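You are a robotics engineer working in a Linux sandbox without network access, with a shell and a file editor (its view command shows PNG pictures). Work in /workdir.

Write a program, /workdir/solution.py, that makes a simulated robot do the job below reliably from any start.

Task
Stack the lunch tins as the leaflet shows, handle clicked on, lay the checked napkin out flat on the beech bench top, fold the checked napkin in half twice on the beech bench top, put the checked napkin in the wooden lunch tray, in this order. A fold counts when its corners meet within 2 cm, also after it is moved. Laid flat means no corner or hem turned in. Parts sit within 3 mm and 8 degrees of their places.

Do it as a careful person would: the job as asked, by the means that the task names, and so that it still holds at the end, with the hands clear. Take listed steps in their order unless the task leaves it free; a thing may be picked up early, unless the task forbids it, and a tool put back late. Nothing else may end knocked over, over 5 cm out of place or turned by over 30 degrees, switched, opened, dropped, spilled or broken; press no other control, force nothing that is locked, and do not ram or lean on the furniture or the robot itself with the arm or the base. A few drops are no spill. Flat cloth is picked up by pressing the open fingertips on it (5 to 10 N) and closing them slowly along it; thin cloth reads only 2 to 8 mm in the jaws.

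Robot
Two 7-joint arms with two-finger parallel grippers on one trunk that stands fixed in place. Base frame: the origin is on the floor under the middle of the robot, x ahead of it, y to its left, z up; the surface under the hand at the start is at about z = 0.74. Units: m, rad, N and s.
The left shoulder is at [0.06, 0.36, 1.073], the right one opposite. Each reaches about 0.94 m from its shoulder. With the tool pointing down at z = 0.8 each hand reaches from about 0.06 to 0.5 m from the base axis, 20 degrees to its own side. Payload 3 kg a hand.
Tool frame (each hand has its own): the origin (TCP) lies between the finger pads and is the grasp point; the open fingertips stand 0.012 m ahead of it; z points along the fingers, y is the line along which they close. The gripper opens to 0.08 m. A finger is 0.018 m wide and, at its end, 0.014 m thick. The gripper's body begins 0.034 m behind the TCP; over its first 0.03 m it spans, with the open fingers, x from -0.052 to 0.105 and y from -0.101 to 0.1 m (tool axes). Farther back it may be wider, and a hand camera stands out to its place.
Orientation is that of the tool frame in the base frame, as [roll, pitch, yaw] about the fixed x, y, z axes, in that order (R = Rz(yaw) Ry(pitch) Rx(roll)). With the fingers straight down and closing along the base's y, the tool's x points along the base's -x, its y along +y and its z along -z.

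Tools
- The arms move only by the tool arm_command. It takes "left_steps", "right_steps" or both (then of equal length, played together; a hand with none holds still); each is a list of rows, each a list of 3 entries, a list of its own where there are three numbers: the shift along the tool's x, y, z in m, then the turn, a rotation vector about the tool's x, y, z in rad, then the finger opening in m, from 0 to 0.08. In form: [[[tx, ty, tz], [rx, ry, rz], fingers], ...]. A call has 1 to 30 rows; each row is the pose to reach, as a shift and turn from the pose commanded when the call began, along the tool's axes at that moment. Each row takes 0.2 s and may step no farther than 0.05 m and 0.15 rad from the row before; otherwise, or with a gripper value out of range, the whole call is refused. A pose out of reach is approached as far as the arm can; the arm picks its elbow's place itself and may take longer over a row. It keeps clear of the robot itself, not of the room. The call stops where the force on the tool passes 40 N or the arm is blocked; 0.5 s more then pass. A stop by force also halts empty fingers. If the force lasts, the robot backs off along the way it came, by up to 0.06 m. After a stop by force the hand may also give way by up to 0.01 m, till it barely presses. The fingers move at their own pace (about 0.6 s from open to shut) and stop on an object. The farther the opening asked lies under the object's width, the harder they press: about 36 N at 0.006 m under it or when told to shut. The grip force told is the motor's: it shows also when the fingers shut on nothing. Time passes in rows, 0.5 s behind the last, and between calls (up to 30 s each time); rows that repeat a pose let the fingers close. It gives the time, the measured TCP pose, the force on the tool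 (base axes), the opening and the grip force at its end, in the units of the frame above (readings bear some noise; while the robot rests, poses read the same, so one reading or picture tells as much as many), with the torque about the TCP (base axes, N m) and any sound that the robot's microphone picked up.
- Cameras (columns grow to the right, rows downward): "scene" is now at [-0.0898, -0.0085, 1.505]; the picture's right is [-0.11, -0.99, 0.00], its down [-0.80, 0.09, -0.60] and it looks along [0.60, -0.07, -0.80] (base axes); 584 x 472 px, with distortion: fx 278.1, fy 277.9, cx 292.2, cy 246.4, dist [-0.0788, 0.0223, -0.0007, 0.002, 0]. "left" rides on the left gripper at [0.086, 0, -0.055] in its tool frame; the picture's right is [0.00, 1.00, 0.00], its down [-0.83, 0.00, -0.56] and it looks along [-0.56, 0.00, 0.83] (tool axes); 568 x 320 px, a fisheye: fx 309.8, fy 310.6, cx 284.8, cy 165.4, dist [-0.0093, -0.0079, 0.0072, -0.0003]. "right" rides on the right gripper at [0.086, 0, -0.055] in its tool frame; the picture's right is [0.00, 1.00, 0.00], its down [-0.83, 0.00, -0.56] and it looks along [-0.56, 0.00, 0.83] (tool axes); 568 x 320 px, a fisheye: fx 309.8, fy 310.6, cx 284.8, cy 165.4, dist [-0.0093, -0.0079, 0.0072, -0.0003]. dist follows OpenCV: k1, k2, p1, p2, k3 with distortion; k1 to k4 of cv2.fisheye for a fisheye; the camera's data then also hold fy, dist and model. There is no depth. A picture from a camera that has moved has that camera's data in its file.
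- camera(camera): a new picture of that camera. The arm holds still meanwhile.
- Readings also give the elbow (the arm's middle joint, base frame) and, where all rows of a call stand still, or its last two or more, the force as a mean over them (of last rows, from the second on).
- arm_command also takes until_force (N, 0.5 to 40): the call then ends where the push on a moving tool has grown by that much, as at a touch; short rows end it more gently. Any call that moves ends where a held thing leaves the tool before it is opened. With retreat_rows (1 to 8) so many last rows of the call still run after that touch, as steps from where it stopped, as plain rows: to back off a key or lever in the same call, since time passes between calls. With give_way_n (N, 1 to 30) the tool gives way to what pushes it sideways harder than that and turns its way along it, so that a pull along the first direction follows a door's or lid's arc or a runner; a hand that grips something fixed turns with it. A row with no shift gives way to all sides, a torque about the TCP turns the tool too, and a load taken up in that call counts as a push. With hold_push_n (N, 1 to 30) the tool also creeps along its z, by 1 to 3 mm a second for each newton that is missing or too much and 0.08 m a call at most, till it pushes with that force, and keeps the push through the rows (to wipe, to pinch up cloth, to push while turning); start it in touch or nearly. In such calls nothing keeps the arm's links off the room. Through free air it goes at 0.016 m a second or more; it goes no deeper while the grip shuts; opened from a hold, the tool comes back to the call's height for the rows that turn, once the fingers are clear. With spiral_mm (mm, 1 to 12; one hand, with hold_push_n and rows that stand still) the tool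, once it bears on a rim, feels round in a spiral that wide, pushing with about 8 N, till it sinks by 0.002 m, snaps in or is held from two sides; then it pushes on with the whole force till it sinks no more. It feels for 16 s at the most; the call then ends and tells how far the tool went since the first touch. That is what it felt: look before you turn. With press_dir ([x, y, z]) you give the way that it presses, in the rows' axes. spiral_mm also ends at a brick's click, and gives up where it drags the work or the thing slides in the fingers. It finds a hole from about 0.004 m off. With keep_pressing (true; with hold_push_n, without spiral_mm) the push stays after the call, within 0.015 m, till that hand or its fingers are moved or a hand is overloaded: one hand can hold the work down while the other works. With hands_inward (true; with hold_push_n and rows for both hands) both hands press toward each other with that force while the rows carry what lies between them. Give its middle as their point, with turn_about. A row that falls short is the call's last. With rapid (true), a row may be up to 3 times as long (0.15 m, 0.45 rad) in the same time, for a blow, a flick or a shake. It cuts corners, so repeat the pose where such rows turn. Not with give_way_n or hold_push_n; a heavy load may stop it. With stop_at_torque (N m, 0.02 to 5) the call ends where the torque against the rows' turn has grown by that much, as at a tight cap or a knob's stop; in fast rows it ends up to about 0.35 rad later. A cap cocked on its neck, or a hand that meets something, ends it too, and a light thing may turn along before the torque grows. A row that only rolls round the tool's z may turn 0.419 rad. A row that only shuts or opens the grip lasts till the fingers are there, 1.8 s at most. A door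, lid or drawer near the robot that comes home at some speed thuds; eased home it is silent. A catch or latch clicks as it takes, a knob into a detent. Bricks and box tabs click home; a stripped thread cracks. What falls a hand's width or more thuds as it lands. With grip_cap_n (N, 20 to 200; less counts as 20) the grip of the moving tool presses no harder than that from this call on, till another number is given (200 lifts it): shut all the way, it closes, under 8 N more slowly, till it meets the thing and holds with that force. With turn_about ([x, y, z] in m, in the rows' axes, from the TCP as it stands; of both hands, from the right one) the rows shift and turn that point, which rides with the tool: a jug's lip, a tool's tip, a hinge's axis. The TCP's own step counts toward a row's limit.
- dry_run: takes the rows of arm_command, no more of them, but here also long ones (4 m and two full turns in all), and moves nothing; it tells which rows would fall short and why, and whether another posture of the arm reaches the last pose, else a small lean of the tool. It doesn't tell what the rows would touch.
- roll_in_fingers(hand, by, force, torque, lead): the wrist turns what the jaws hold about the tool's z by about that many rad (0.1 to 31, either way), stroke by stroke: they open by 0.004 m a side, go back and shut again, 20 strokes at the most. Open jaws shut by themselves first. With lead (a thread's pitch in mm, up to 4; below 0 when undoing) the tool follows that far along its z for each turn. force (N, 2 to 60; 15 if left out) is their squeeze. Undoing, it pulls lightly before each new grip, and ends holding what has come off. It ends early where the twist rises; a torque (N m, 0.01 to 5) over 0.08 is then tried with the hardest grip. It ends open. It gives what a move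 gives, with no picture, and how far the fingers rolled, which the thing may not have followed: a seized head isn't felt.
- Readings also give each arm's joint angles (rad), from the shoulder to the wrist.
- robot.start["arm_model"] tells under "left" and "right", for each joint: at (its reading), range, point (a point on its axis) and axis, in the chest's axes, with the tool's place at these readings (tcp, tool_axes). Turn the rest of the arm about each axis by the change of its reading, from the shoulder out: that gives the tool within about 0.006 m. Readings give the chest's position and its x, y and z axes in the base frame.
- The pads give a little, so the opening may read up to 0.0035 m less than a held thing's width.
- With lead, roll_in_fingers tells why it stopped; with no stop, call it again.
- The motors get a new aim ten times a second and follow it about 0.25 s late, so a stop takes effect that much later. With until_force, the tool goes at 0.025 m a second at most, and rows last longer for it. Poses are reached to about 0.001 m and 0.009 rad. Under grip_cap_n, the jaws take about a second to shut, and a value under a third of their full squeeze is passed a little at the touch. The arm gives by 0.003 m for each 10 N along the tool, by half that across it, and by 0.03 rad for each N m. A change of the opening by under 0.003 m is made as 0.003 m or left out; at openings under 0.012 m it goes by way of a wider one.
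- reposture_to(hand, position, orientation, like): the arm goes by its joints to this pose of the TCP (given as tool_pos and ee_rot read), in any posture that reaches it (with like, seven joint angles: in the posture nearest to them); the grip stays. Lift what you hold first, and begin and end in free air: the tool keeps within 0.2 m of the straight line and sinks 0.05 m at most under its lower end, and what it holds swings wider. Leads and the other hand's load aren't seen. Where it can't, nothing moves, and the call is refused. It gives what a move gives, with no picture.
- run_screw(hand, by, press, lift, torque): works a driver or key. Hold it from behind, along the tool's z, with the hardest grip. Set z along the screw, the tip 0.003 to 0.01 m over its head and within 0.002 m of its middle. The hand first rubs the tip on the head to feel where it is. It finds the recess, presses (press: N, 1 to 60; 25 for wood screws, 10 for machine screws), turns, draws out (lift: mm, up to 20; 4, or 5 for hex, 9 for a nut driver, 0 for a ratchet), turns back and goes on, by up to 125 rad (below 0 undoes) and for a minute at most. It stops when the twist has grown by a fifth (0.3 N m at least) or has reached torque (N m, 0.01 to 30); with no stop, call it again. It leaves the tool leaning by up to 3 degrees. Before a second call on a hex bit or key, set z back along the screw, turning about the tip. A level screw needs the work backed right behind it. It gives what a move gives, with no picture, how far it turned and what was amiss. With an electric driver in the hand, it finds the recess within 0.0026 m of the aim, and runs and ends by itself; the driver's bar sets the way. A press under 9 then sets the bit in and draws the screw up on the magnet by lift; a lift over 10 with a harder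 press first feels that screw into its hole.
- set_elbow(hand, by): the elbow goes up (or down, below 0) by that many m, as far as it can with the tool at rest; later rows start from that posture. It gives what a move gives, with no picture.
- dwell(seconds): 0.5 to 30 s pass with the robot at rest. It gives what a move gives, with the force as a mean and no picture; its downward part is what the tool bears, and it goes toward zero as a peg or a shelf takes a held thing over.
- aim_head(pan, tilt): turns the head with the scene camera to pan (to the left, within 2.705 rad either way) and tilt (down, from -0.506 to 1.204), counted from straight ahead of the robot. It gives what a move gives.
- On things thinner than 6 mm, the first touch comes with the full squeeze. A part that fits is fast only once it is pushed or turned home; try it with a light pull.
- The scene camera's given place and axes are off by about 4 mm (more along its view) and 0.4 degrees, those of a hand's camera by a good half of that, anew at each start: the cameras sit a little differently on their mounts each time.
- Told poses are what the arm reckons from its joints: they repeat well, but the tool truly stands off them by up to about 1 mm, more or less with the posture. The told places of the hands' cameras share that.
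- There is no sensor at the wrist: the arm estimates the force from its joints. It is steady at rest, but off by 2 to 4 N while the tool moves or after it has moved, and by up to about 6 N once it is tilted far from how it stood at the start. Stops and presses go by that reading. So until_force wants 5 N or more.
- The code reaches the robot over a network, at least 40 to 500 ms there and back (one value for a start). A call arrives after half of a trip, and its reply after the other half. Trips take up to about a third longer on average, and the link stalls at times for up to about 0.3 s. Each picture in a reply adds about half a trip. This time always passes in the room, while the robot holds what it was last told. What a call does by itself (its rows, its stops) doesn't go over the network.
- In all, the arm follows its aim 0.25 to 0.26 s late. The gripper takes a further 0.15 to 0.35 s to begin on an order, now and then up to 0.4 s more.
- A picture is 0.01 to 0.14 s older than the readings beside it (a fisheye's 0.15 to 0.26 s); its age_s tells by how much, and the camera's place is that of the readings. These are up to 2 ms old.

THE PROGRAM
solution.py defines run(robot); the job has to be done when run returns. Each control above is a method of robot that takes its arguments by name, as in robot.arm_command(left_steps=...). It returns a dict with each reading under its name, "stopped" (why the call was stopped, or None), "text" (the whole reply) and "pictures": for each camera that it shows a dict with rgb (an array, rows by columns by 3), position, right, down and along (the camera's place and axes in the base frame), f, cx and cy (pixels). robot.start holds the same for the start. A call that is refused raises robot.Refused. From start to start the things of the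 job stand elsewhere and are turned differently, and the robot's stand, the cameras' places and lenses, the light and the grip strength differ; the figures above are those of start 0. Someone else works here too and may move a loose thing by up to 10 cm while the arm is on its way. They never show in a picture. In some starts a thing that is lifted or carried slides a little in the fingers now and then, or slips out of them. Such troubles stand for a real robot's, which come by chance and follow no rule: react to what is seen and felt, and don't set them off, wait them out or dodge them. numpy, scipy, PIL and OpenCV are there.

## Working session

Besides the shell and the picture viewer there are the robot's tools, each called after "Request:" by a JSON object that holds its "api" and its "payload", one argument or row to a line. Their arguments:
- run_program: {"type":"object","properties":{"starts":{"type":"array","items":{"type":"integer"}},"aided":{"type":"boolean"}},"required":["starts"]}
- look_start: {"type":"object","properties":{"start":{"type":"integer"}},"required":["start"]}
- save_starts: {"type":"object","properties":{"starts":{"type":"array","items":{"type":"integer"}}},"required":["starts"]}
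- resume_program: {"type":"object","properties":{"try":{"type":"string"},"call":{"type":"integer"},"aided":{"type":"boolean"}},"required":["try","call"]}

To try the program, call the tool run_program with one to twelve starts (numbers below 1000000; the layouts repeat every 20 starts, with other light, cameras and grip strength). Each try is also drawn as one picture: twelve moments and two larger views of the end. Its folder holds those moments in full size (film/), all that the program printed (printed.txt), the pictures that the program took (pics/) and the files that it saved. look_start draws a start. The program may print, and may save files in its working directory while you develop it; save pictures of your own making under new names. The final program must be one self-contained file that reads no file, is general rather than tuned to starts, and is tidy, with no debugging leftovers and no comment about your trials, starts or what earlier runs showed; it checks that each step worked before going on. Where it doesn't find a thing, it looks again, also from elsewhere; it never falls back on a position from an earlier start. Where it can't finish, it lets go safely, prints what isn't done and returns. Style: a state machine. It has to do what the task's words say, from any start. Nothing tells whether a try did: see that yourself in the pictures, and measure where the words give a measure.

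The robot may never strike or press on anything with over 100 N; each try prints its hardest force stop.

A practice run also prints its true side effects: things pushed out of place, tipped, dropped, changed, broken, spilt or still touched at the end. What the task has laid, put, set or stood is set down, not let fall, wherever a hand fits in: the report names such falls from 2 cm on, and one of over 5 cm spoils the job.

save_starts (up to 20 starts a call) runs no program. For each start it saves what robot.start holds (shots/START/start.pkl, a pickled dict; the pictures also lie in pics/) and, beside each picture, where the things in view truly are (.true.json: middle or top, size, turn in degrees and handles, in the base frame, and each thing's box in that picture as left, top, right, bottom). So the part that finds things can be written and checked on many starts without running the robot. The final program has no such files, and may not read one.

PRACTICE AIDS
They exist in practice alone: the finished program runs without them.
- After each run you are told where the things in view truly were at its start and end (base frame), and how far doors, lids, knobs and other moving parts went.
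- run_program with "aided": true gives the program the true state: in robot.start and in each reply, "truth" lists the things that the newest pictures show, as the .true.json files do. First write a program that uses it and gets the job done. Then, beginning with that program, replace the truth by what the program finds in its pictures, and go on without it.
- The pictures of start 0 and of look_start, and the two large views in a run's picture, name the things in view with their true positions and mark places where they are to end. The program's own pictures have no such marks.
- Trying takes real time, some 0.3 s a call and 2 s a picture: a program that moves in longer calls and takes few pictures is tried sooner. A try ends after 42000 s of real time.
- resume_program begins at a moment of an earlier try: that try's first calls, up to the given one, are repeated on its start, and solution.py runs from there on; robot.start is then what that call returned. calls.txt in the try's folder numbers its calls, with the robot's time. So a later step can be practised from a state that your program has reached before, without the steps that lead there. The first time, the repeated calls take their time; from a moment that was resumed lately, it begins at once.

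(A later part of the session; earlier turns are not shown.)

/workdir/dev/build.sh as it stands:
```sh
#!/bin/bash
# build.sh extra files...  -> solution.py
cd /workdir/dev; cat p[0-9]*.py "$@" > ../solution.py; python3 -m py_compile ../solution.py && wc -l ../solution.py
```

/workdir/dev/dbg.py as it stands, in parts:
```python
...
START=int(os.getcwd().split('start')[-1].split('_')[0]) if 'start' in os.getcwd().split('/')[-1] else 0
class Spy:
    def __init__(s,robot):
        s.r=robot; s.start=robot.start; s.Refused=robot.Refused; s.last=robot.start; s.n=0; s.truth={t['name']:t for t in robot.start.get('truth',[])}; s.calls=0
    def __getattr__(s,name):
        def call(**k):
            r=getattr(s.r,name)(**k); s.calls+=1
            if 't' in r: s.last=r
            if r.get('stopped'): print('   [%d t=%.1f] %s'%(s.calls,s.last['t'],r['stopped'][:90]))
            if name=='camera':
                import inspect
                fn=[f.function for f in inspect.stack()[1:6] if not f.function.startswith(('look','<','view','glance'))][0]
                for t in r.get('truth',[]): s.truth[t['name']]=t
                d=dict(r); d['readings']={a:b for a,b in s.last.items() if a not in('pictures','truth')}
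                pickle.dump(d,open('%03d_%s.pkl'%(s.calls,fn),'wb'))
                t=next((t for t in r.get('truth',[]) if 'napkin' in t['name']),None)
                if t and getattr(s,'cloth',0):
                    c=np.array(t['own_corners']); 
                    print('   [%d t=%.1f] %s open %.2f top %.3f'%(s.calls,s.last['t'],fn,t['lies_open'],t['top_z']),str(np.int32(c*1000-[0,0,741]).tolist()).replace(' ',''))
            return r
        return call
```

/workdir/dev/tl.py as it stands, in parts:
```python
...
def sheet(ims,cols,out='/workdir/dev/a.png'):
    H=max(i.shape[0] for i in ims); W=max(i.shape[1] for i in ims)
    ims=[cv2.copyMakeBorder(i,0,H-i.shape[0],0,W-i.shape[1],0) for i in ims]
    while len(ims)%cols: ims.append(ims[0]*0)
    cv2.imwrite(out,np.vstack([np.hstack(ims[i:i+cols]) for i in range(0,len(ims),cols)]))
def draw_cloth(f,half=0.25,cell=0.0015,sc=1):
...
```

Request:
{"api": "run_program", "payload": {
  "starts": [1,2,4,6,9,10,11,12,16,17],
  "aided": true
}}

```text
start 1: the program ran to its end; ended at 34 s after 24 calls; force stops 0; side effects: none; picture: runs/008_start1/film.png
truly, at the start (base frame, m): green lunch carrier middle [0.41, 0.26, 0.831], turned -91.0 degrees; yellow enamel tin middle [0.387, 0.424, 0.774], turned -91.0 degrees; red enamel tin middle [0.517, 0.422, 0.774], turned -91.0 degrees; white enamel lid middle [0.54, 0.258, 0.767], turned -91.0 degrees; wooden carrier handle middle [0.614, 0.414, 0.76], turned -91.0 degrees; checked napkin middle [0.54, -0.031, 0.77], its own corners [[0.574, -0.049, 0.741], [0.527, -0.156, 0.741], [0.601, -0.035, 0.786], [0.466, 0.106, 0.768]], 20% lying open; beech bench top top [0.68, -0.03, 0.74], turned -90.0 degrees; lunch tray top [0.461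, -0.307, 0.745], turned -91.0 degrees; wooden lunch tray middle [0.461, -0.307, 0.755], turned -91.0 degrees; brown prep board middle [0.481, 0.341, 0.746], turned -91.0 degrees; oblong dish middle [0.71, -0.46, 0.75], turned -90.0 degrees
truly, at the end (base frame, m): green lunch carrier middle [0.41, 0.26, 0.831], turned -91.0 degrees; yellow enamel tin middle [0.387, 0.424, 0.774], turned -91.0 degrees; red enamel tin middle [0.517, 0.422, 0.774], turned -91.0 degrees; white enamel lid middle [0.54, 0.258, 0.767], turned -91.0 degrees; wooden carrier handle middle [0.614, 0.414, 0.76], turned -91.0 degrees; checked napkin middle [0.54, -0.031, 0.77], its own corners [[0.574, -0.049, 0.741], [0.527, -0.156, 0.741], [0.601, -0.035, 0.786], [0.466, 0.106, 0.768]], 20% lying open; beech bench top top [0.68, -0.03, 0.74], turned -90.0 degrees; lunch tray top [0.47, -0.499, 0.745], turned -90.0 degrees; brown prep board middle [0.481, 0.341, 0.746], turned -91.0 degrees
[0.103, 0.023, 0.091, 1.646, 0.093, 1.936, 0.204] [0.028, -0.007, 0.024, 1.677, 0.028, 1.943, 0.052]
   [2 t=2.1] survey open 0.20 top 0.825 [[574,-49,0],[527,-156,0],[601,-35,45],[466,106,27]]
   [3 t=2.1] survey open 0.20 top 0.825 [[574,-49,0],[527,-156,0],[601,-35,45],[466,106,27]]
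   [4 t=2.1] survey open 0.20 top 0.825 [[574,-49,0],[527,-156,0],[601,-35,45],[466,106,27]]
   [6 t=4.6] parts open 0.20 top 0.825 [[574,-49,0],[527,-156,0],[601,-35,45],[466,106,27]]
   [8 t=7.0] parts open 0.20 top 0.825 [[574,-49,0],[527,-156,0],[601,-35,45],[466,106,27]]
   [10 t=8.6] parts open 0.20 top 0.825 [[574,-49,0],[527,-156,0],[601,-35,45],[466,106,27]]
   [12 t=10.9] parts open 0.20 top 0.825 [[574,-49,0],[527,-156,0],[601,-35,45],[466,106,27]]
   [14 t=12.5] parts open 0.20 top 0.825 [[574,-49,0],[527,-156,0],[601,-35,45],[466,106,27]]
   [16 t=14.9] tray open 0.20 top 0.825 [[574,-49,0],[527,-156,0],[601,-35,45],[466,106,27]]
width 0.0048 [-0.5  0.9  1. ]
width 0.0048 [-1.2 -1.2 -0.7]
   [22 t=31.9] heap open 0.20 top 0.825 [[574,-49,0],[527,-156,0],[601,-35,45],[466,106,27]]
   [24 t=33.8] heap open 0.20 top 0.825 [[574,-49,0],[527,-156,0],[601,-35,45],[466,106,27]]
{'name': 'wooden lunch tray', 'centre': [0.461, -0.307, 0.755], 'size': [0.25, 0.25, 0.03], 'yaw': -91.0, 'tilt': 0, 'foot_top_z': [0.74, 0.77]} [ 0.47 -0.5 ] 33.8

start 2: the program ran to its end; ended at 36 s after 24 calls; force stops 0; side effects: none; picture: runs/008_start2/film.png
truly, at the start (base frame, m): green lunch carrier middle [0.475, 0.181, 0.831], turned -91.0 degrees; yellow enamel tin middle [0.452, 0.345, 0.774], turned -91.0 degrees; red enamel tin middle [0.582, 0.343, 0.774], turned -91.0 degrees; white enamel lid middle [0.605, 0.179, 0.767], turned -91.0 degrees; wooden carrier handle middle [0.705, 0.379, 0.76], turned -100.0 degrees; checked napkin middle [0.599, -0.127, 0.767], its own corners [[0.626, -0.131, 0.741], [0.565, -0.235, 0.741], [0.661, -0.127, 0.769], [0.559, 0.03, 0.774]], 19% lying open; beech bench top top [0.73, -0.13, 0.74],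 turned -90.0 degrees; lunch tray top [0.516, -0.381, 0.745], turned -73.0 degrees; wooden lunch tray middle [0.516, -0.381, 0.755], turned -73.0 degrees; brown prep board middle [0.546, 0.262, 0.746], turned -91.0 degrees; lunch tins leaflet middle [0.883, 0.221, 0.873], turned -104.0 degrees
truly, at the end (base frame, m): green lunch carrier middle [0.475, 0.181, 0.831], turned -91.0 degrees; yellow enamel tin middle [0.452, 0.345, 0.774], turned -91.0 degrees; red enamel tin middle [0.582, 0.343, 0.774], turned -91.0 degrees; white enamel lid middle [0.605, 0.179, 0.767], turned -91.0 degrees; wooden carrier handle middle [0.705, 0.379, 0.76], turned -100.0 degrees; checked napkin middle [0.599, -0.127, 0.767], its own corners [[0.626, -0.131, 0.741], [0.565, -0.24, 0.741], [0.661, -0.127, 0.769], [0.559, 0.03, 0.774]], 19% lying open; beech bench top top [0.73, -0.13, 0.74], turned -90.0 degrees; lunch tray top [0.52, -0.599, 0.745], turned -90.0 degrees; brown prep board middle [0.546, 0.262, 0.746], turned -91.0 degrees
[0.202, 0.026, -0.01, 1.642, 0.093, 1.937, 0.204] [0.059, -0.005, -0.007, 1.679, 0.026, 1.941, 0.052]
   [2 t=1.8] survey open 0.19 top 0.818 [[626,-131,0],[565,-235,0],[661,-127,28],[559,30,33]]
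   [3 t=1.8] survey open 0.19 top 0.818 [[626,-131,0],[565,-235,0],[661,-127,28],[559,30,33]]
   [4 t=1.8] survey open 0.19 top 0.818 [[626,-131,0],[565,-235,0],[661,-127,28],[559,30,33]]
   [6 t=4.5] parts open 0.19 top 0.818 [[626,-131,0],[565,-235,0],[661,-127,28],[559,30,33]]
   [8 t=6.6] parts open 0.19 top 0.818 [[626,-131,0],[565,-235,0],[661,-127,28],[559,30,33]]
   [10 t=8.2] parts open 0.19 top 0.818 [[626,-131,0],[565,-235,0],[661,-127,28],[559,30,33]]
   [12 t=10.1] parts open 0.19 top 0.818 [[626,-131,0],[565,-235,0],[661,-127,28],[559,30,33]]
   [14 t=12.9] parts open 0.19 top 0.818 [[626,-131,0],[565,-235,0],[661,-127,28],[559,30,33]]
   [16 t=14.9] tray open 0.19 top 0.818 [[626,-131,0],[565,-235,0],[661,-127,28],[559,30,33]]
width 0.0049 [-1.1  0.9  2.6]
width 0.0049 [-0.3  0.   1.3]
   [22 t=33.6] heap open 0.19 top 0.818 [[626,-131,0],[565,-240,0],[661,-127,28],[559,30,33]]
   [24 t=35.7] heap open 0.19 top 0.818 [[626,-131,0],[565,-240,0],[661,-127,28],[559,30,33]]
{'name': 'wooden lunch tray', 'centre': [0.516, -0.381, 0.755], 'size': [0.25, 0.25, 0.03], 'yaw': -73.0, 'tilt': 0, 'foot_top_z': [0.74, 0.77]} [ 0.52 -0.6 ] 35.7

start 4: the program ran to its end; ended at 30 s after 24 calls; force stops 0; side effects: none; picture: runs/008_start4/film.png
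truly, at the start (base frame, m): green lunch carrier middle [0.425, 0.158, 0.831], turned -90.0 degrees; yellow enamel tin middle [0.4, 0.322, 0.774], turned -90.0 degrees; red enamel tin middle [0.53, 0.322, 0.774], turned -90.0 degrees; white enamel lid middle [0.555, 0.158, 0.767], turned -90.0 degrees; wooden carrier handle middle [0.675, 0.388, 0.749], turned 89.0 degrees; checked napkin middle [0.54, -0.131, 0.77], its own corners [[0.574, -0.149, 0.741], [0.527, -0.256, 0.741], [0.601, -0.135, 0.786], [0.466, 0.006, 0.768]], 20% lying open; beech bench top top [0.68, -0.13, 0.74], turned -90.0 degrees; lunch tray top [0.456, -0.398, 0.745], turned -103.0 degrees; wooden lunch tray middle [0.456, -0.398, 0.755], turned -103.0 degrees; lunch tins leaflet middle [0.899, 0.227, 0.873], turned -99.0 degrees; brown prep board middle [0.495, 0.24, 0.746], turned -90.0 degrees
truly, at the end (base frame, m): green lunch carrier middle [0.425, 0.158, 0.831], turned -90.0 degrees; yellow enamel tin middle [0.4, 0.322, 0.774], turned -90.0 degrees; red enamel tin middle [0.53, 0.322, 0.774], turned -90.0 degrees; white enamel lid middle [0.555, 0.158, 0.767], turned -90.0 degrees; wooden carrier handle middle [0.675, 0.388, 0.749], turned 89.0 degrees; checked napkin middle [0.54, -0.131, 0.77], its own corners [[0.574, -0.149, 0.741], [0.527, -0.256, 0.741], [0.601, -0.135, 0.786], [0.466, 0.006, 0.768]], 20% lying open; beech bench top top [0.68, -0.13, 0.74], turned -90.0 degrees; lunch tray top [0.47, -0.599, 0.745], turned -90.0 degrees; brown prep board middle [0.495, 0.24, 0.746], turned -90.0 degrees
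[0.131, 0.021, 0.061, 1.648, 0.096, 1.93, 0.202] [0.037, -0.01, 0.017, 1.684, 0.023, 1.936, 0.052]
   [2 t=1.6] survey open 0.20 top 0.825 [[574,-149,0],[527,-256,0],[601,-135,45],[466,6,27]]
   [3 t=1.6] survey open 0.20 top 0.825 [[574,-149,0],[527,-256,0],[601,-135,45],[466,6,27]]
   [4 t=1.6] survey open 0.20 top 0.825 [[574,-149,0],[527,-256,0],[601,-135,45],[466,6,27]]
   [6 t=4.0] parts open 0.20 top 0.825 [[574,-149,0],[527,-256,0],[601,-135,45],[466,6,27]]
   [8 t=5.7] parts open 0.20 top 0.825 [[574,-149,0],[527,-256,0],[601,-135,45],[466,6,27]]
   [10 t=7.1] parts open 0.20 top 0.825 [[574,-149,0],[527,-256,0],[601,-135,45],[466,6,27]]
   [12 t=8.7] parts open 0.20 top 0.825 [[574,-149,0],[527,-256,0],[601,-135,45],[466,6,27]]
   [14 t=10.7] parts open 0.20 top 0.825 [[574,-149,0],[527,-256,0],[601,-135,45],[466,6,27]]
   [16 t=12.3] tray open 0.20 top 0.825 [[574,-149,0],[527,-256,0],[601,-135,45],[466,6,27]]
width 0.0048 [-0.5  0.2  1.2]
width 0.0048 [ 0.5  1.6 -1.5]
   [22 t=27.9] heap open 0.20 top 0.825 [[574,-149,0],[527,-256,0],[601,-135,45],[466,6,27]]
   [24 t=29.8] heap open 0.20 top 0.825 [[574,-149,0],[527,-256,0],[601,-135,45],[466,6,27]]
{'name': 'wooden lunch tray', 'centre': [0.456, -0.398, 0.755], 'size': [0.25, 0.25, 0.03], 'yaw': -103.0, 'tilt': 0, 'foot_top_z': [0.74, 0.77]} [ 0.47 -0.6 ] 29.8

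start 6: the program ran to its end; ended at 33 s after 24 calls; force stops 0; side effects: none; picture: runs/008_start6/film.png
truly, at the start (base frame, m): green lunch carrier middle [0.408, 0.322, 0.831], turned -96.0 degrees; yellow enamel tin middle [0.402, 0.488, 0.774], turned -96.0 degrees; red enamel tin middle [0.531, 0.474, 0.774], turned -96.0 degrees; white enamel lid middle [0.538, 0.308, 0.767], turned -96.0 degrees; wooden carrier handle middle [0.627, 0.456, 0.76], turned -96.0 degrees; checked napkin middle [0.54, 0.019, 0.77], its own corners [[0.574, 0.001, 0.741], [0.527, -0.106, 0.741], [0.601, 0.015, 0.786], [0.466, 0.156, 0.768]], 20% lying open; beech bench top top [0.68, 0.02, 0.74], turned -90.0 degrees; lunch tray top [0.46, -0.256, 0.745], turned -106.0 degrees; wooden lunch tray middle [0.46, -0.256, 0.755], turned -106.0 degrees; brown prep board middle [0.487, 0.396, 0.746], turned -96.0 degrees
truly, at the end (base frame, m): green lunch carrier middle [0.408, 0.322, 0.831], turned -96.0 degrees; yellow enamel tin middle [0.402, 0.488, 0.774], turned -96.0 degrees; red enamel tin middle [0.531, 0.474, 0.774], turned -96.0 degrees; white enamel lid middle [0.538, 0.308, 0.767], turned -96.0 degrees; wooden carrier handle middle [0.627, 0.456, 0.76], turned -96.0 degrees; checked napkin middle [0.54, 0.019, 0.77], its own corners [[0.574, 0.001, 0.741], [0.527, -0.106, 0.741], [0.601, 0.015, 0.786], [0.466, 0.156, 0.768]], 20% lying open; beech bench top top [0.68, 0.02, 0.74], turned -90.0 degrees; lunch tray top [0.471, -0.448, 0.745], turned -90.0 degrees; brown prep board middle [0.487, 0.396, 0.746], turned -96.0 degrees
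[0.098, 0.023, 0.096, 1.648, 0.094, 1.934, 0.209] [0.178, -0.003, -0.124, 1.679, 0.026, 1.941, 0.056]
   [2 t=2.0] survey open 0.20 top 0.825 [[574,1,0],[527,-106,0],[601,15,45],[466,156,27]]
   [3 t=2.0] survey open 0.20 top 0.825 [[574,1,0],[527,-106,0],[601,15,45],[466,156,27]]
   [4 t=2.0] survey open 0.20 top 0.825 [[574,1,0],[527,-106,0],[601,15,45],[466,156,27]]
   [6 t=4.5] parts open 0.20 top 0.825 [[574,1,0],[527,-106,0],[601,15,45],[466,156,27]]
   [8 t=6.9] parts open 0.20 top 0.825 [[574,1,0],[527,-106,0],[601,15,45],[466,156,27]]
   [10 t=9.2] parts open 0.20 top 0.825 [[574,1,0],[527,-106,0],[601,15,45],[466,156,27]]
   [12 t=11.7] parts open 0.20 top 0.825 [[574,1,0],[527,-106,0],[601,15,45],[466,156,27]]
   [14 t=14.1] parts open 0.20 top 0.825 [[574,1,0],[527,-106,0],[601,15,45],[466,156,27]]
   [16 t=15.9] tray open 0.20 top 0.825 [[574,1,0],[527,-106,0],[601,15,45],[466,156,27]]
width 0.0049 [ 0.3 -0.7 -0.4]
width 0.0049 [1.1 0.  0.2]
   [22 t=31.3] heap open 0.20 top 0.825 [[574,1,0],[527,-106,0],[601,15,45],[466,156,27]]
   [24 t=33.2] heap open 0.20 top 0.825 [[574,1,0],[527,-106,0],[601,15,45],[466,156,27]]
{'name': 'wooden lunch tray', 'centre': [0.46, -0.256, 0.755], 'size': [0.25, 0.25, 0.03], 'yaw': -106.0, 'tilt': 0, 'foot_top_z': [0.74, 0.77]} [ 0.47 -0.45] 33.2

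start 9: the program ran to its end; ended at 33 s after 24 calls; force stops 0; side effects: none; picture: runs/008_start9/film.png
truly, at the start (base frame, m): green lunch carrier middle [0.504, 0.162, 0.831], turned -74.0 degrees; yellow enamel tin middle [0.435, 0.313, 0.774], turned -74.0 degrees; red enamel tin middle [0.559, 0.349, 0.774], turned -74.0 degrees; white enamel lid middle [0.629, 0.199, 0.767], turned -74.0 degrees; wooden carrier handle middle [0.654, 0.37, 0.76], turned -74.0 degrees; checked napkin middle [0.59, -0.131, 0.77], its own corners [[0.624, -0.149, 0.741], [0.577, -0.256, 0.741], [0.651, -0.135, 0.786], [0.516, 0.006, 0.768]], 20% lying open; beech bench top top [0.73, -0.13, 0.74], turned -90.0 degrees; lunch tray top [0.511, -0.401, 0.745], turned -96.0 degrees; brown prep board middle [0.549, 0.261, 0.746], turned -74.0 degrees; wooden lunch tray middle [0.511, -0.401, 0.755], turned -96.0 degrees; lunch tins leaflet middle [0.944, 0.223, 0.873], turned -77.0 degrees; oblong dish middle [0.76, -0.56, 0.75], turned -90.0 degrees; olive soap middle [0.84, -0.56, 0.754], turned -90.0 degrees
truly, at the end (base frame, m): green lunch carrier middle [0.504, 0.162, 0.831], turned -74.0 degrees; yellow enamel tin middle [0.435, 0.313, 0.774], turned -74.0 degrees; red enamel tin middle [0.559, 0.349, 0.774], turned -74.0 degrees; white enamel lid middle [0.629, 0.199, 0.767], turned -74.0 degrees; wooden carrier handle middle [0.654, 0.37, 0.76], turned -74.0 degrees; checked napkin middle [0.59, -0.131, 0.77], its own corners [[0.624, -0.149, 0.741], [0.577, -0.256, 0.741], [0.651, -0.135, 0.786], [0.516, 0.006, 0.768]], 20% lying open; beech bench top top [0.73, -0.13, 0.74], turned -90.0 degrees; lunch tray top [0.521, -0.599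, 0.745], turned -90.0 degrees; brown prep board middle [0.549, 0.261, 0.746], turned -74.0 degrees
[0.126, 0.021, 0.068, 1.648, 0.093, 1.93, 0.204] [-0.019, -0.007, 0.073, 1.682, 0.024, 1.936, 0.059]
   [2 t=1.6] survey open 0.20 top 0.825 [[624,-149,0],[577,-256,0],[651,-135,45],[516,6,27]]
   [3 t=1.6] survey open 0.20 top 0.825 [[624,-149,0],[577,-256,0],[651,-135,45],[516,6,27]]
   [4 t=1.6] survey open 0.20 top 0.825 [[624,-149,0],[577,-256,0],[651,-135,45],[516,6,27]]
   [6 t=4.2] parts open 0.20 top 0.825 [[624,-149,0],[577,-256,0],[651,-135,45],[516,6,27]]
   [8 t=6.1] parts open 0.20 top 0.825 [[624,-149,0],[577,-256,0],[651,-135,45],[516,6,27]]
   [10 t=7.6] parts open 0.20 top 0.825 [[624,-149,0],[577,-256,0],[651,-135,45],[516,6,27]]
   [12 t=10.0] parts open 0.20 top 0.825 [[624,-149,0],[577,-256,0],[651,-135,45],[516,6,27]]
   [14 t=12.5] parts open 0.20 top 0.825 [[624,-149,0],[577,-256,0],[651,-135,45],[516,6,27]]
   [16 t=14.2] tray open 0.20 top 0.825 [[624,-149,0],[577,-256,0],[651,-135,45],[516,6,27]]
width 0.005 [-0.2  1.3  2.1]
width 0.005 [ 0.4 -0.3 -0.4]
   [22 t=30.3] heap open 0.20 top 0.825 [[624,-149,0],[577,-256,0],[651,-135,45],[516,6,27]]
   [24 t=33.1] heap open 0.20 top 0.825 [[624,-149,0],[577,-256,0],[651,-135,45],[516,6,27]]
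{'name': 'wooden lunch tray', 'centre': [0.511, -0.401, 0.755], 'size': [0.25, 0.25, 0.03], 'yaw': -96.0, 'tilt': 0, 'foot_top_z': [0.74, 0.77]} [ 0.52 -0.6 ] 33.1

start 10: the program ran to its end; ended at 28 s after 24 calls; force stops 0; side effects: none; picture: runs/008_start10/film.png
truly, at the start (base frame, m): green lunch carrier middle [0.339, 0.278, 0.831], turned -87.0 degrees; yellow enamel tin middle [0.305, 0.441, 0.774], turned -87.0 degrees; red enamel tin middle [0.435, 0.448, 0.774], turned -87.0 degrees; white enamel lid middle [0.468, 0.285, 0.767], turned -87.0 degrees; wooden carrier handle middle [0.554, 0.426, 0.76], turned -92.0 degrees; checked napkin middle [0.44, -0.031, 0.77], its own corners [[0.474, -0.049, 0.741], [0.427, -0.156, 0.741], [0.501, -0.035, 0.786], [0.366, 0.106, 0.768]], 20% lying open; beech bench top top [0.58, -0.03, 0.74], turned -90.0 degrees; lunch tray top [0.359, -0.342, 0.745], turned -98.0 degrees; brown prep board middle [0.404, 0.364, 0.746], turned -87.0 degrees; lunch tins leaflet middle [0.776, 0.318, 0.873], turned -79.0 degrees; wooden lunch tray middle [0.359, -0.342, 0.755], turned -98.0 degrees; oblong dish middle [0.61, -0.46, 0.75], turned -90.0 degrees; olive soap middle [0.69, -0.46, 0.754], turned -90.0 degrees
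truly, at the end (base frame, m): green lunch carrier middle [0.339, 0.278, 0.831], turned -87.0 degrees; yellow enamel tin middle [0.305, 0.441, 0.774], turned -87.0 degrees; red enamel tin middle [0.435, 0.448, 0.774], turned -87.0 degrees; white enamel lid middle [0.468, 0.285, 0.767], turned -87.0 degrees; wooden carrier handle middle [0.554, 0.426, 0.76], turned -92.0 degrees; checked napkin middle [0.44, -0.031, 0.77], its own corners [[0.474, -0.049, 0.741], [0.427, -0.156, 0.741], [0.501, -0.035, 0.786], [0.366, 0.106, 0.768]], 20% lying open; beech bench top top [0.58, -0.03, 0.74], turned -90.0 degrees; lunch tray top [0.37, -0.497, 0.745], turned -90.0 degrees; brown prep board middle [0.404, 0.364, 0.746], turned -87.0 degrees; lunch tins leaflet middle [0.776, 0.318, 0.873], turned -79.0 degrees
[0.075, 0.023, 0.12, 1.646, 0.089, 1.934, 0.211] [0.124, -0.009, -0.068, 1.679, 0.024, 1.937, 0.056]
   [2 t=1.6] survey open 0.20 top 0.825 [[474,-49,0],[427,-156,0],[501,-35,45],[366,106,27]]
   [3 t=1.6] survey open 0.20 top 0.825 [[474,-49,0],[427,-156,0],[501,-35,45],[366,106,27]]
   [4 t=1.6] survey open 0.20 top 0.825 [[474,-49,0],[427,-156,0],[501,-35,45],[366,106,27]]
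   [6 t=3.7] parts open 0.20 top 0.825 [[474,-49,0],[427,-156,0],[501,-35,45],[366,106,27]]
   [8 t=5.2] parts open 0.20 top 0.825 [[474,-49,0],[427,-156,0],[501,-35,45],[366,106,27]]
   [10 t=6.4] parts open 0.20 top 0.825 [[474,-49,0],[427,-156,0],[501,-35,45],[366,106,27]]
   [12 t=8.7] parts open 0.20 top 0.825 [[474,-49,0],[427,-156,0],[501,-35,45],[366,106,27]]
   [14 t=11.0] parts open 0.20 top 0.825 [[474,-49,0],[427,-156,0],[501,-35,45],[366,106,27]]
   [16 t=12.6] tray open 0.20 top 0.825 [[474,-49,0],[427,-156,0],[501,-35,45],[366,106,27]]
width 0.005 [ 0.9 -1.7  0.3]
width 0.0047 [ 0.8 -0.1  0.7]
   [22 t=26.6] heap open 0.20 top 0.825 [[474,-49,0],[427,-156,0],[501,-35,45],[366,106,27]]
   [24 t=28.3] heap open 0.20 top 0.825 [[474,-49,0],[427,-156,0],[501,-35,45],[366,106,27]]
{'name': 'wooden lunch tray', 'centre': [0.359, -0.342, 0.755], 'size': [0.25, 0.25, 0.03], 'yaw': -98.0, 'tilt': 0, 'foot_top_z': [0.74, 0.77]} [ 0.37 -0.5 ] 28.3

start 11: the program ran to its end; ended at 31 s after 24 calls; force stops 0; side effects: none; picture: runs/008_start11/film.png
truly, at the start (base frame, m): green lunch carrier middle [0.381, 0.25, 0.831], turned -92.0 degrees; yellow enamel tin middle [0.363, 0.415, 0.774], turned -92.0 degrees; red enamel tin middle [0.493, 0.41, 0.774], turned -92.0 degrees; white enamel lid middle [0.511, 0.245, 0.767], turned -92.0 degrees; wooden carrier handle middle [0.589, 0.399, 0.76], turned -92.0 degrees; checked napkin middle [0.49, -0.081, 0.77], its own corners [[0.524, -0.099, 0.741], [0.477, -0.206, 0.741], [0.551, -0.085, 0.786], [0.416, 0.056, 0.768]], 20% lying open; beech bench top top [0.63, -0.08, 0.74], turned -90.0 degrees; lunch tray top [0.439, -0.404, 0.745], turned -75.0 degrees; lunch tins leaflet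 middle [0.787, 0.247, 0.873], turned -106.0 degrees; wooden lunch tray middle [0.439, -0.404, 0.755], turned -75.0 degrees; oblong dish middle [0.66, -0.51, 0.75], turned -90.0 degrees; olive soap middle [0.74, -0.51, 0.754], turned -90.0 degrees; brown prep board middle [0.455, 0.329, 0.746], turned -92.0 degrees
truly, at the end (base frame, m): green lunch carrier middle [0.381, 0.25, 0.831], turned -92.0 degrees; yellow enamel tin middle [0.363, 0.415, 0.774], turned -92.0 degrees; red enamel tin middle [0.493, 0.41, 0.774], turned -92.0 degrees; white enamel lid middle [0.511, 0.245, 0.767], turned -92.0 degrees; wooden carrier handle middle [0.589, 0.399, 0.76], turned -92.0 degrees; checked napkin middle [0.49, -0.081, 0.77], its own corners [[0.524, -0.099, 0.741], [0.477, -0.206, 0.741], [0.551, -0.085, 0.786], [0.416, 0.056, 0.768]], 20% lying open; beech bench top top [0.63, -0.08, 0.74], turned -90.0 degrees; lunch tray top [0.42, -0.549, 0.745], turned -90.0 degrees; brown prep board middle [0.455, 0.329, 0.746], turned -92.0 degrees; lunch tins leaflet middle [0.787, 0.247, 0.873], turned -106.0 degrees
[0.178, 0.019, 0.012, 1.649, 0.094, 1.93, 0.201] [0.021, -0.012, 0.033, 1.686, 0.026, 1.934, 0.056]
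   [2 t=1.6] survey open 0.20 top 0.825 [[524,-99,0],[477,-206,0],[551,-85,45],[416,56,27]]
   [3 t=1.6] survey open 0.20 top 0.825 [[524,-99,0],[477,-206,0],[551,-85,45],[416,56,27]]
   [4 t=1.6] survey open 0.20 top 0.825 [[524,-99,0],[477,-206,0],[551,-85,45],[416,56,27]]
   [6 t=4.3] parts open 0.20 top 0.825 [[524,-99,0],[477,-206,0],[551,-85,45],[416,56,27]]
   [8 t=6.0] parts open 0.20 top 0.825 [[524,-99,0],[477,-206,0],[551,-85,45],[416,56,27]]
   [10 t=7.4] parts open 0.20 top 0.825 [[524,-99,0],[477,-206,0],[551,-85,45],[416,56,27]]
   [12 t=9.1] parts open 0.20 top 0.825 [[524,-99,0],[477,-206,0],[551,-85,45],[416,56,27]]
   [14 t=10.8] parts open 0.20 top 0.825 [[524,-99,0],[477,-206,0],[551,-85,45],[416,56,27]]
   [16 t=12.5] tray open 0.20 top 0.825 [[524,-99,0],[477,-206,0],[551,-85,45],[416,56,27]]
width 0.0051 [-0.3  1.7  1.6]
width 0.0051 [-2.4  1.  -1.7]
   [22 t=28.6] heap open 0.20 top 0.825 [[524,-99,0],[477,-206,0],[551,-85,45],[416,56,27]]
   [24 t=30.7] heap open 0.20 top 0.825 [[524,-99,0],[477,-206,0],[551,-85,45],[416,56,27]]
{'name': 'wooden lunch tray', 'centre': [0.439, -0.404, 0.755], 'size': [0.25, 0.25, 0.03], 'yaw': -75.0, 'tilt': 0, 'foot_top_z': [0.74, 0.77]} [ 0.42 -0.55] 30.7

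start 12: the program ran to its end; ended at 32 s after 24 calls; force stops 0; side effects: none; picture: runs/008_start12/film.png
truly, at the start (base frame, m): green lunch carrier middle [0.491, 0.247, 0.831], turned -89.0 degrees; yellow enamel tin middle [0.462, 0.41, 0.774], turned -89.0 degrees; red enamel tin middle [0.592, 0.413, 0.774], turned -89.0 degrees; white enamel lid middle [0.621, 0.25, 0.767], turned -89.0 degrees; wooden carrier handle middle [0.689, 0.409, 0.76], turned -89.0 degrees; checked napkin middle [0.591, -0.078, 0.768], its own corners [[0.624, -0.098, 0.74], [0.57, -0.19, 0.741], [0.64, -0.076, 0.782], [0.575, 0.037, 0.774]], 16% lying open; beech bench top top [0.73, -0.08, 0.74], turned -90.0 degrees; lunch tray top [0.531, -0.352, 0.745], turned -64.0 degrees; brown prep board middle [0.559, 0.33, 0.746], turned -89.0 degrees; lunch tins leaflet middle [0.866, 0.293, 0.873], turned -85.0 degrees; wooden lunch tray middle [0.531, -0.352, 0.755], turned -64.0 degrees
truly, at the end (base frame, m): green lunch carrier middle [0.491, 0.247, 0.831], turned -89.0 degrees; yellow enamel tin middle [0.462, 0.41, 0.774], turned -89.0 degrees; red enamel tin middle [0.592, 0.413, 0.774], turned -89.0 degrees; white enamel lid middle [0.621, 0.25, 0.767], turned -89.0 degrees; wooden carrier handle middle [0.689, 0.409, 0.76], turned -89.0 degrees; checked napkin middle [0.591, -0.078, 0.768], its own corners [[0.624, -0.098, 0.74], [0.57, -0.19, 0.741], [0.64, -0.076, 0.782], [0.576, 0.037, 0.773]], 17% lying open; beech bench top top [0.73, -0.08, 0.74], turned -90.0 degrees; lunch tray top [0.519, -0.547, 0.745], turned -90.0 degrees; brown prep board middle [0.559, 0.33, 0.746], turned -89.0 degrees
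[0.138, 0.021, 0.056, 1.646, 0.093, 1.932, 0.204] [0.079, -0.009, -0.026, 1.684, 0.026, 1.936, 0.058]
   [2 t=1.6] survey open 0.16 top 0.821 [[624,-98,-1],[570,-190,0],[640,-76,41],[575,37,33]]
   [3 t=1.6] survey open 0.16 top 0.821 [[624,-98,-1],[570,-190,0],[640,-76,41],[575,37,33]]
   [4 t=1.6] survey open 0.16 top 0.821 [[624,-98,-1],[570,-190,0],[640,-76,41],[575,37,33]]
   [6 t=4.1] parts open 0.16 top 0.821 [[624,-98,-1],[570,-190,0],[640,-76,41],[575,37,33]]
   [8 t=5.8] parts open 0.16 top 0.821 [[624,-98,-1],[570,-190,0],[640,-76,41],[575,37,33]]
   [10 t=7.3] parts open 0.16 top 0.821 [[624,-98,-1],[570,-190,0],[640,-76,41],[575,37,33]]
   [12 t=9.0] parts open 0.16 top 0.821 [[624,-98,-1],[570,-190,0],[640,-76,41],[575,37,33]]
   [14 t=10.7] parts open 0.16 top 0.821 [[624,-98,-1],[570,-190,0],[640,-76,41],[575,37,33]]
   [16 t=12.4] tray open 0.16 top 0.821 [[624,-98,-1],[570,-190,0],[640,-76,41],[575,37,33]]
width 0.0049 [-2.   0.1  1. ]
width 0.0049 [ 2.3 -1.8  0.1]
   [22 t=29.4] heap open 0.17 top 0.821 [[624,-98,-1],[570,-190,0],[640,-76,41],[576,37,32]]
   [24 t=31.4] heap open 0.17 top 0.821 [[624,-98,-1],[570,-190,0],[640,-76,41],[576,37,32]]
{'name': 'wooden lunch tray', 'centre': [0.531, -0.352, 0.755], 'size': [0.25, 0.25, 0.03], 'yaw': -64.0, 'tilt': 0, 'foot_top_z': [0.74, 0.77]} [ 0.52 -0.55] 31.4

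start 16: the program ran to its end; ended at 34 s after 24 calls; force stops 0; side effects: none; picture: runs/008_start16/film.png
truly, at the start (base frame, m): green lunch carrier middle [0.47, 0.163, 0.831], turned -89.0 degrees; yellow enamel tin middle [0.442, 0.326, 0.774], turned -89.0 degrees; red enamel tin middle [0.572, 0.328, 0.774], turned -89.0 degrees; white enamel lid middle [0.6, 0.165, 0.767], turned -89.0 degrees; wooden carrier handle middle [0.669, 0.323, 0.76], turned -89.0 degrees; checked napkin middle [0.603, -0.111, 0.766], its own corners [[0.625, -0.138, 0.741], [0.563, -0.227, 0.743], [0.643, -0.166, 0.746], [0.608, 0.007, 0.741]], 18% lying open; beech bench top top [0.73, -0.13, 0.74], turned -90.0 degrees; lunch tray top [0.524, -0.388, 0.745], turned -66.0 degrees; wooden lunch tray middle [0.524, -0.388, 0.755], turned -66.0 degrees; brown prep board middle [0.538, 0.246, 0.746], turned -89.0 degrees; oblong dish middle [0.76, -0.56, 0.75], turned -90.0 degrees; lunch tins leaflet middle [0.966, 0.115, 0.873], turned -81.0 degrees; olive soap middle [0.84, -0.56, 0.754], turned -90.0 degrees
truly, at the end (base frame, m): green lunch carrier middle [0.47, 0.163, 0.831], turned -89.0 degrees; yellow enamel tin middle [0.442, 0.326, 0.774], turned -89.0 degrees; red enamel tin middle [0.572, 0.328, 0.774], turned -89.0 degrees; white enamel lid middle [0.6, 0.165, 0.767], turned -89.0 degrees; wooden carrier handle middle [0.669, 0.323, 0.76], turned -89.0 degrees; checked napkin middle [0.603, -0.111, 0.766], its own corners [[0.625, -0.138, 0.741], [0.562, -0.226, 0.741], [0.643, -0.166, 0.745], [0.608, 0.007, 0.741]], 18% lying open; beech bench top top [0.73, -0.13, 0.74], turned -90.0 degrees; lunch tray top [0.521, -0.596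, 0.745], turned -90.0 degrees; brown prep board middle [0.538, 0.246, 0.746], turned -89.0 degrees
[0.12, 0.021, 0.072, 1.649, 0.091, 1.932, 0.201] [0.016, -0.009, 0.04, 1.682, 0.023, 1.934, 0.059]
   [2 t=1.4] survey open 0.18 top 0.829 [[625,-138,0],[563,-227,2],[643,-166,5],[608,7,0]]
   [3 t=1.4] survey open 0.18 top 0.829 [[625,-138,0],[563,-227,2],[643,-166,5],[608,7,0]]
   [4 t=1.4] survey open 0.18 top 0.829 [[625,-138,0],[563,-227,2],[643,-166,5],[608,7,0]]
   [6 t=3.5] parts open 0.18 top 0.829 [[625,-138,0],[563,-227,2],[643,-166,5],[608,7,0]]
   [8 t=5.8] parts open 0.18 top 0.829 [[625,-138,0],[563,-227,2],[643,-166,5],[608,7,0]]
   [10 t=7.8] parts open 0.18 top 0.829 [[625,-138,0],[563,-227,2],[643,-166,5],[608,7,0]]
   [12 t=9.3] parts open 0.18 top 0.829 [[625,-138,0],[563,-227,2],[643,-166,5],[608,7,0]]
   [14 t=11.6] parts open 0.18 top 0.829 [[625,-138,0],[563,-227,2],[643,-166,5],[608,7,0]]
   [16 t=13.2] tray open 0.18 top 0.829 [[625,-138,0],[563,-227,2],[643,-166,5],[608,7,0]]
width 0.0049 [-0.3 -1.8  0.1]
width 0.0049 [ 0.8 -0.7  0.5]
   [22 t=31.3] heap open 0.18 top 0.829 [[625,-138,0],[562,-226,0],[643,-166,4],[608,7,0]]
   [24 t=33.7] heap open 0.18 top 0.829 [[625,-138,0],[562,-226,0],[643,-166,4],[608,7,0]]
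{'name': 'wooden lunch tray', 'centre': [0.524, -0.388, 0.755], 'size': [0.25, 0.25, 0.03], 'yaw': -66.0, 'tilt': 0, 'foot_top_z': [0.74, 0.77]} [ 0.52 -0.6 ] 33.7

start 17: the program ran to its end; ended at 36 s after 24 calls; force stops 0; side effects: none; picture: runs/008_start17/film.png
truly, at the start (base frame, m): green lunch carrier middle [0.475, 0.208, 0.831], turned -90.0 degrees; yellow enamel tin middle [0.45, 0.372, 0.774], turned -90.0 degrees; red enamel tin middle [0.58, 0.372, 0.774], turned -90.0 degrees; white enamel lid middle [0.605, 0.208, 0.767], turned -90.0 degrees; wooden carrier handle middle [0.71, 0.435, 0.759], turned -6.0 degrees; checked napkin middle [0.589, -0.078, 0.769], its own corners [[0.627, -0.094, 0.741], [0.568, -0.186, 0.74], [0.641, -0.068, 0.795], [0.518, 0.058, 0.772]], 19% lying open; beech bench top top [0.73, -0.08, 0.74], turned -90.0 degrees; lunch tray top [0.522, -0.345, 0.745], turned -65.0 degrees; brown prep board middle [0.545, 0.29, 0.746], turned -90.0 degrees; wooden lunch tray middle [0.522, -0.345, 0.755], turned -65.0 degrees; lunch tins leaflet middle [0.956, 0.276, 0.873], turned -85.0 degrees
truly, at the end (base frame, m): green lunch carrier middle [0.475, 0.208, 0.831], turned -90.0 degrees; yellow enamel tin middle [0.45, 0.372, 0.774], turned -90.0 degrees; red enamel tin middle [0.58, 0.372, 0.774], turned -90.0 degrees; white enamel lid middle [0.605, 0.208, 0.767], turned -90.0 degrees; wooden carrier handle middle [0.71, 0.435, 0.759], turned -6.0 degrees; checked napkin middle [0.589, -0.078, 0.769], its own corners [[0.627, -0.094, 0.741], [0.57, -0.193, 0.741], [0.641, -0.068, 0.795], [0.518, 0.058, 0.772]], 19% lying open; beech bench top top [0.73, -0.08, 0.74], turned -90.0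 degrees; lunch tray top [0.52, -0.549, 0.745], turned -90.0 degrees; brown prep board middle [0.545, 0.29, 0.746], turned -90.0 degrees
[0.138, 0.021, 0.058, 1.648, 0.091, 1.93, 0.202] [0.059, -0.012, -0.007, 1.684, 0.028, 1.936, 0.054]
   [2 t=1.5] survey open 0.19 top 0.825 [[627,-94,0],[568,-186,-1],[641,-68,54],[518,58,31]]
   [3 t=1.5] survey open 0.19 top 0.825 [[627,-94,0],[568,-186,-1],[641,-68,54],[518,58,31]]
   [4 t=1.5] survey open 0.19 top 0.825 [[627,-94,0],[568,-186,-1],[641,-68,54],[518,58,31]]
   [6 t=4.6] parts open 0.19 top 0.825 [[627,-94,0],[568,-186,-1],[641,-68,54],[518,58,31]]
   [8 t=6.6] parts open 0.19 top 0.825 [[627,-94,0],[568,-186,-1],[641,-68,54],[518,58,31]]
   [10 t=8.5] parts open 0.19 top 0.825 [[627,-94,0],[568,-186,-1],[641,-68,54],[518,58,31]]
   [12 t=10.5] parts open 0.19 top 0.825 [[627,-94,0],[568,-186,-1],[641,-68,54],[518,58,31]]
   [14 t=13.1] parts open 0.19 top 0.825 [[627,-94,0],[568,-186,-1],[641,-68,54],[518,58,31]]
   [16 t=15.1] tray open 0.19 top 0.825 [[627,-94,0],[568,-186,-1],[641,-68,54],[518,58,31]]
width 0.005 [ 0.1  1.1 -0.5]
width 0.005 [ 0.1  2.6 -1.2]
   [22 t=33.3] heap open 0.19 top 0.825 [[627,-94,0],[570,-193,0],[641,-68,54],[518,58,31]]
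   [24 t=35.5] heap open 0.19 top 0.825 [[627,-94,0],[570,-193,0],[641,-68,54],[518,58,31]]
{'name': 'wooden lunch tray', 'centre': [0.522, -0.345, 0.755], 'size': [0.25, 0.25, 0.03], 'yaw': -65.0, 'tilt': 0, 'foot_top_z': [0.74, 0.771]} [ 0.52 -0.55] 35.5
```

```bash
cd /workdir
python3 - <<'E'
s=open('dev/dbg.py').read()
s=s.replace("class Spy:","""def log(*a):
    with open('log.txt','a') as f: print(*[np.round(x,4).tolist() if isinstance(x,(np.ndarray,float)) else x for x in a],file=f)
class Spy:""").replace("s.calls=0","s.calls=0; s.cloth=0").replace("print('   [","log('   [").replace("getattr(s,'cloth',0)","s.cloth")
open('dev/dbg.py','w').write(s)
E
cat > dev/t_seg.py <<'E'
from tl import *
fs=sorted(glob.glob('runs/008_*/024_heap.pkl'))
sheet([draw_cloth(f,half=0.17,cell=0.001) for f in fs],5)
E
python3 dev/t_seg.py
```

```text
(no output)
```

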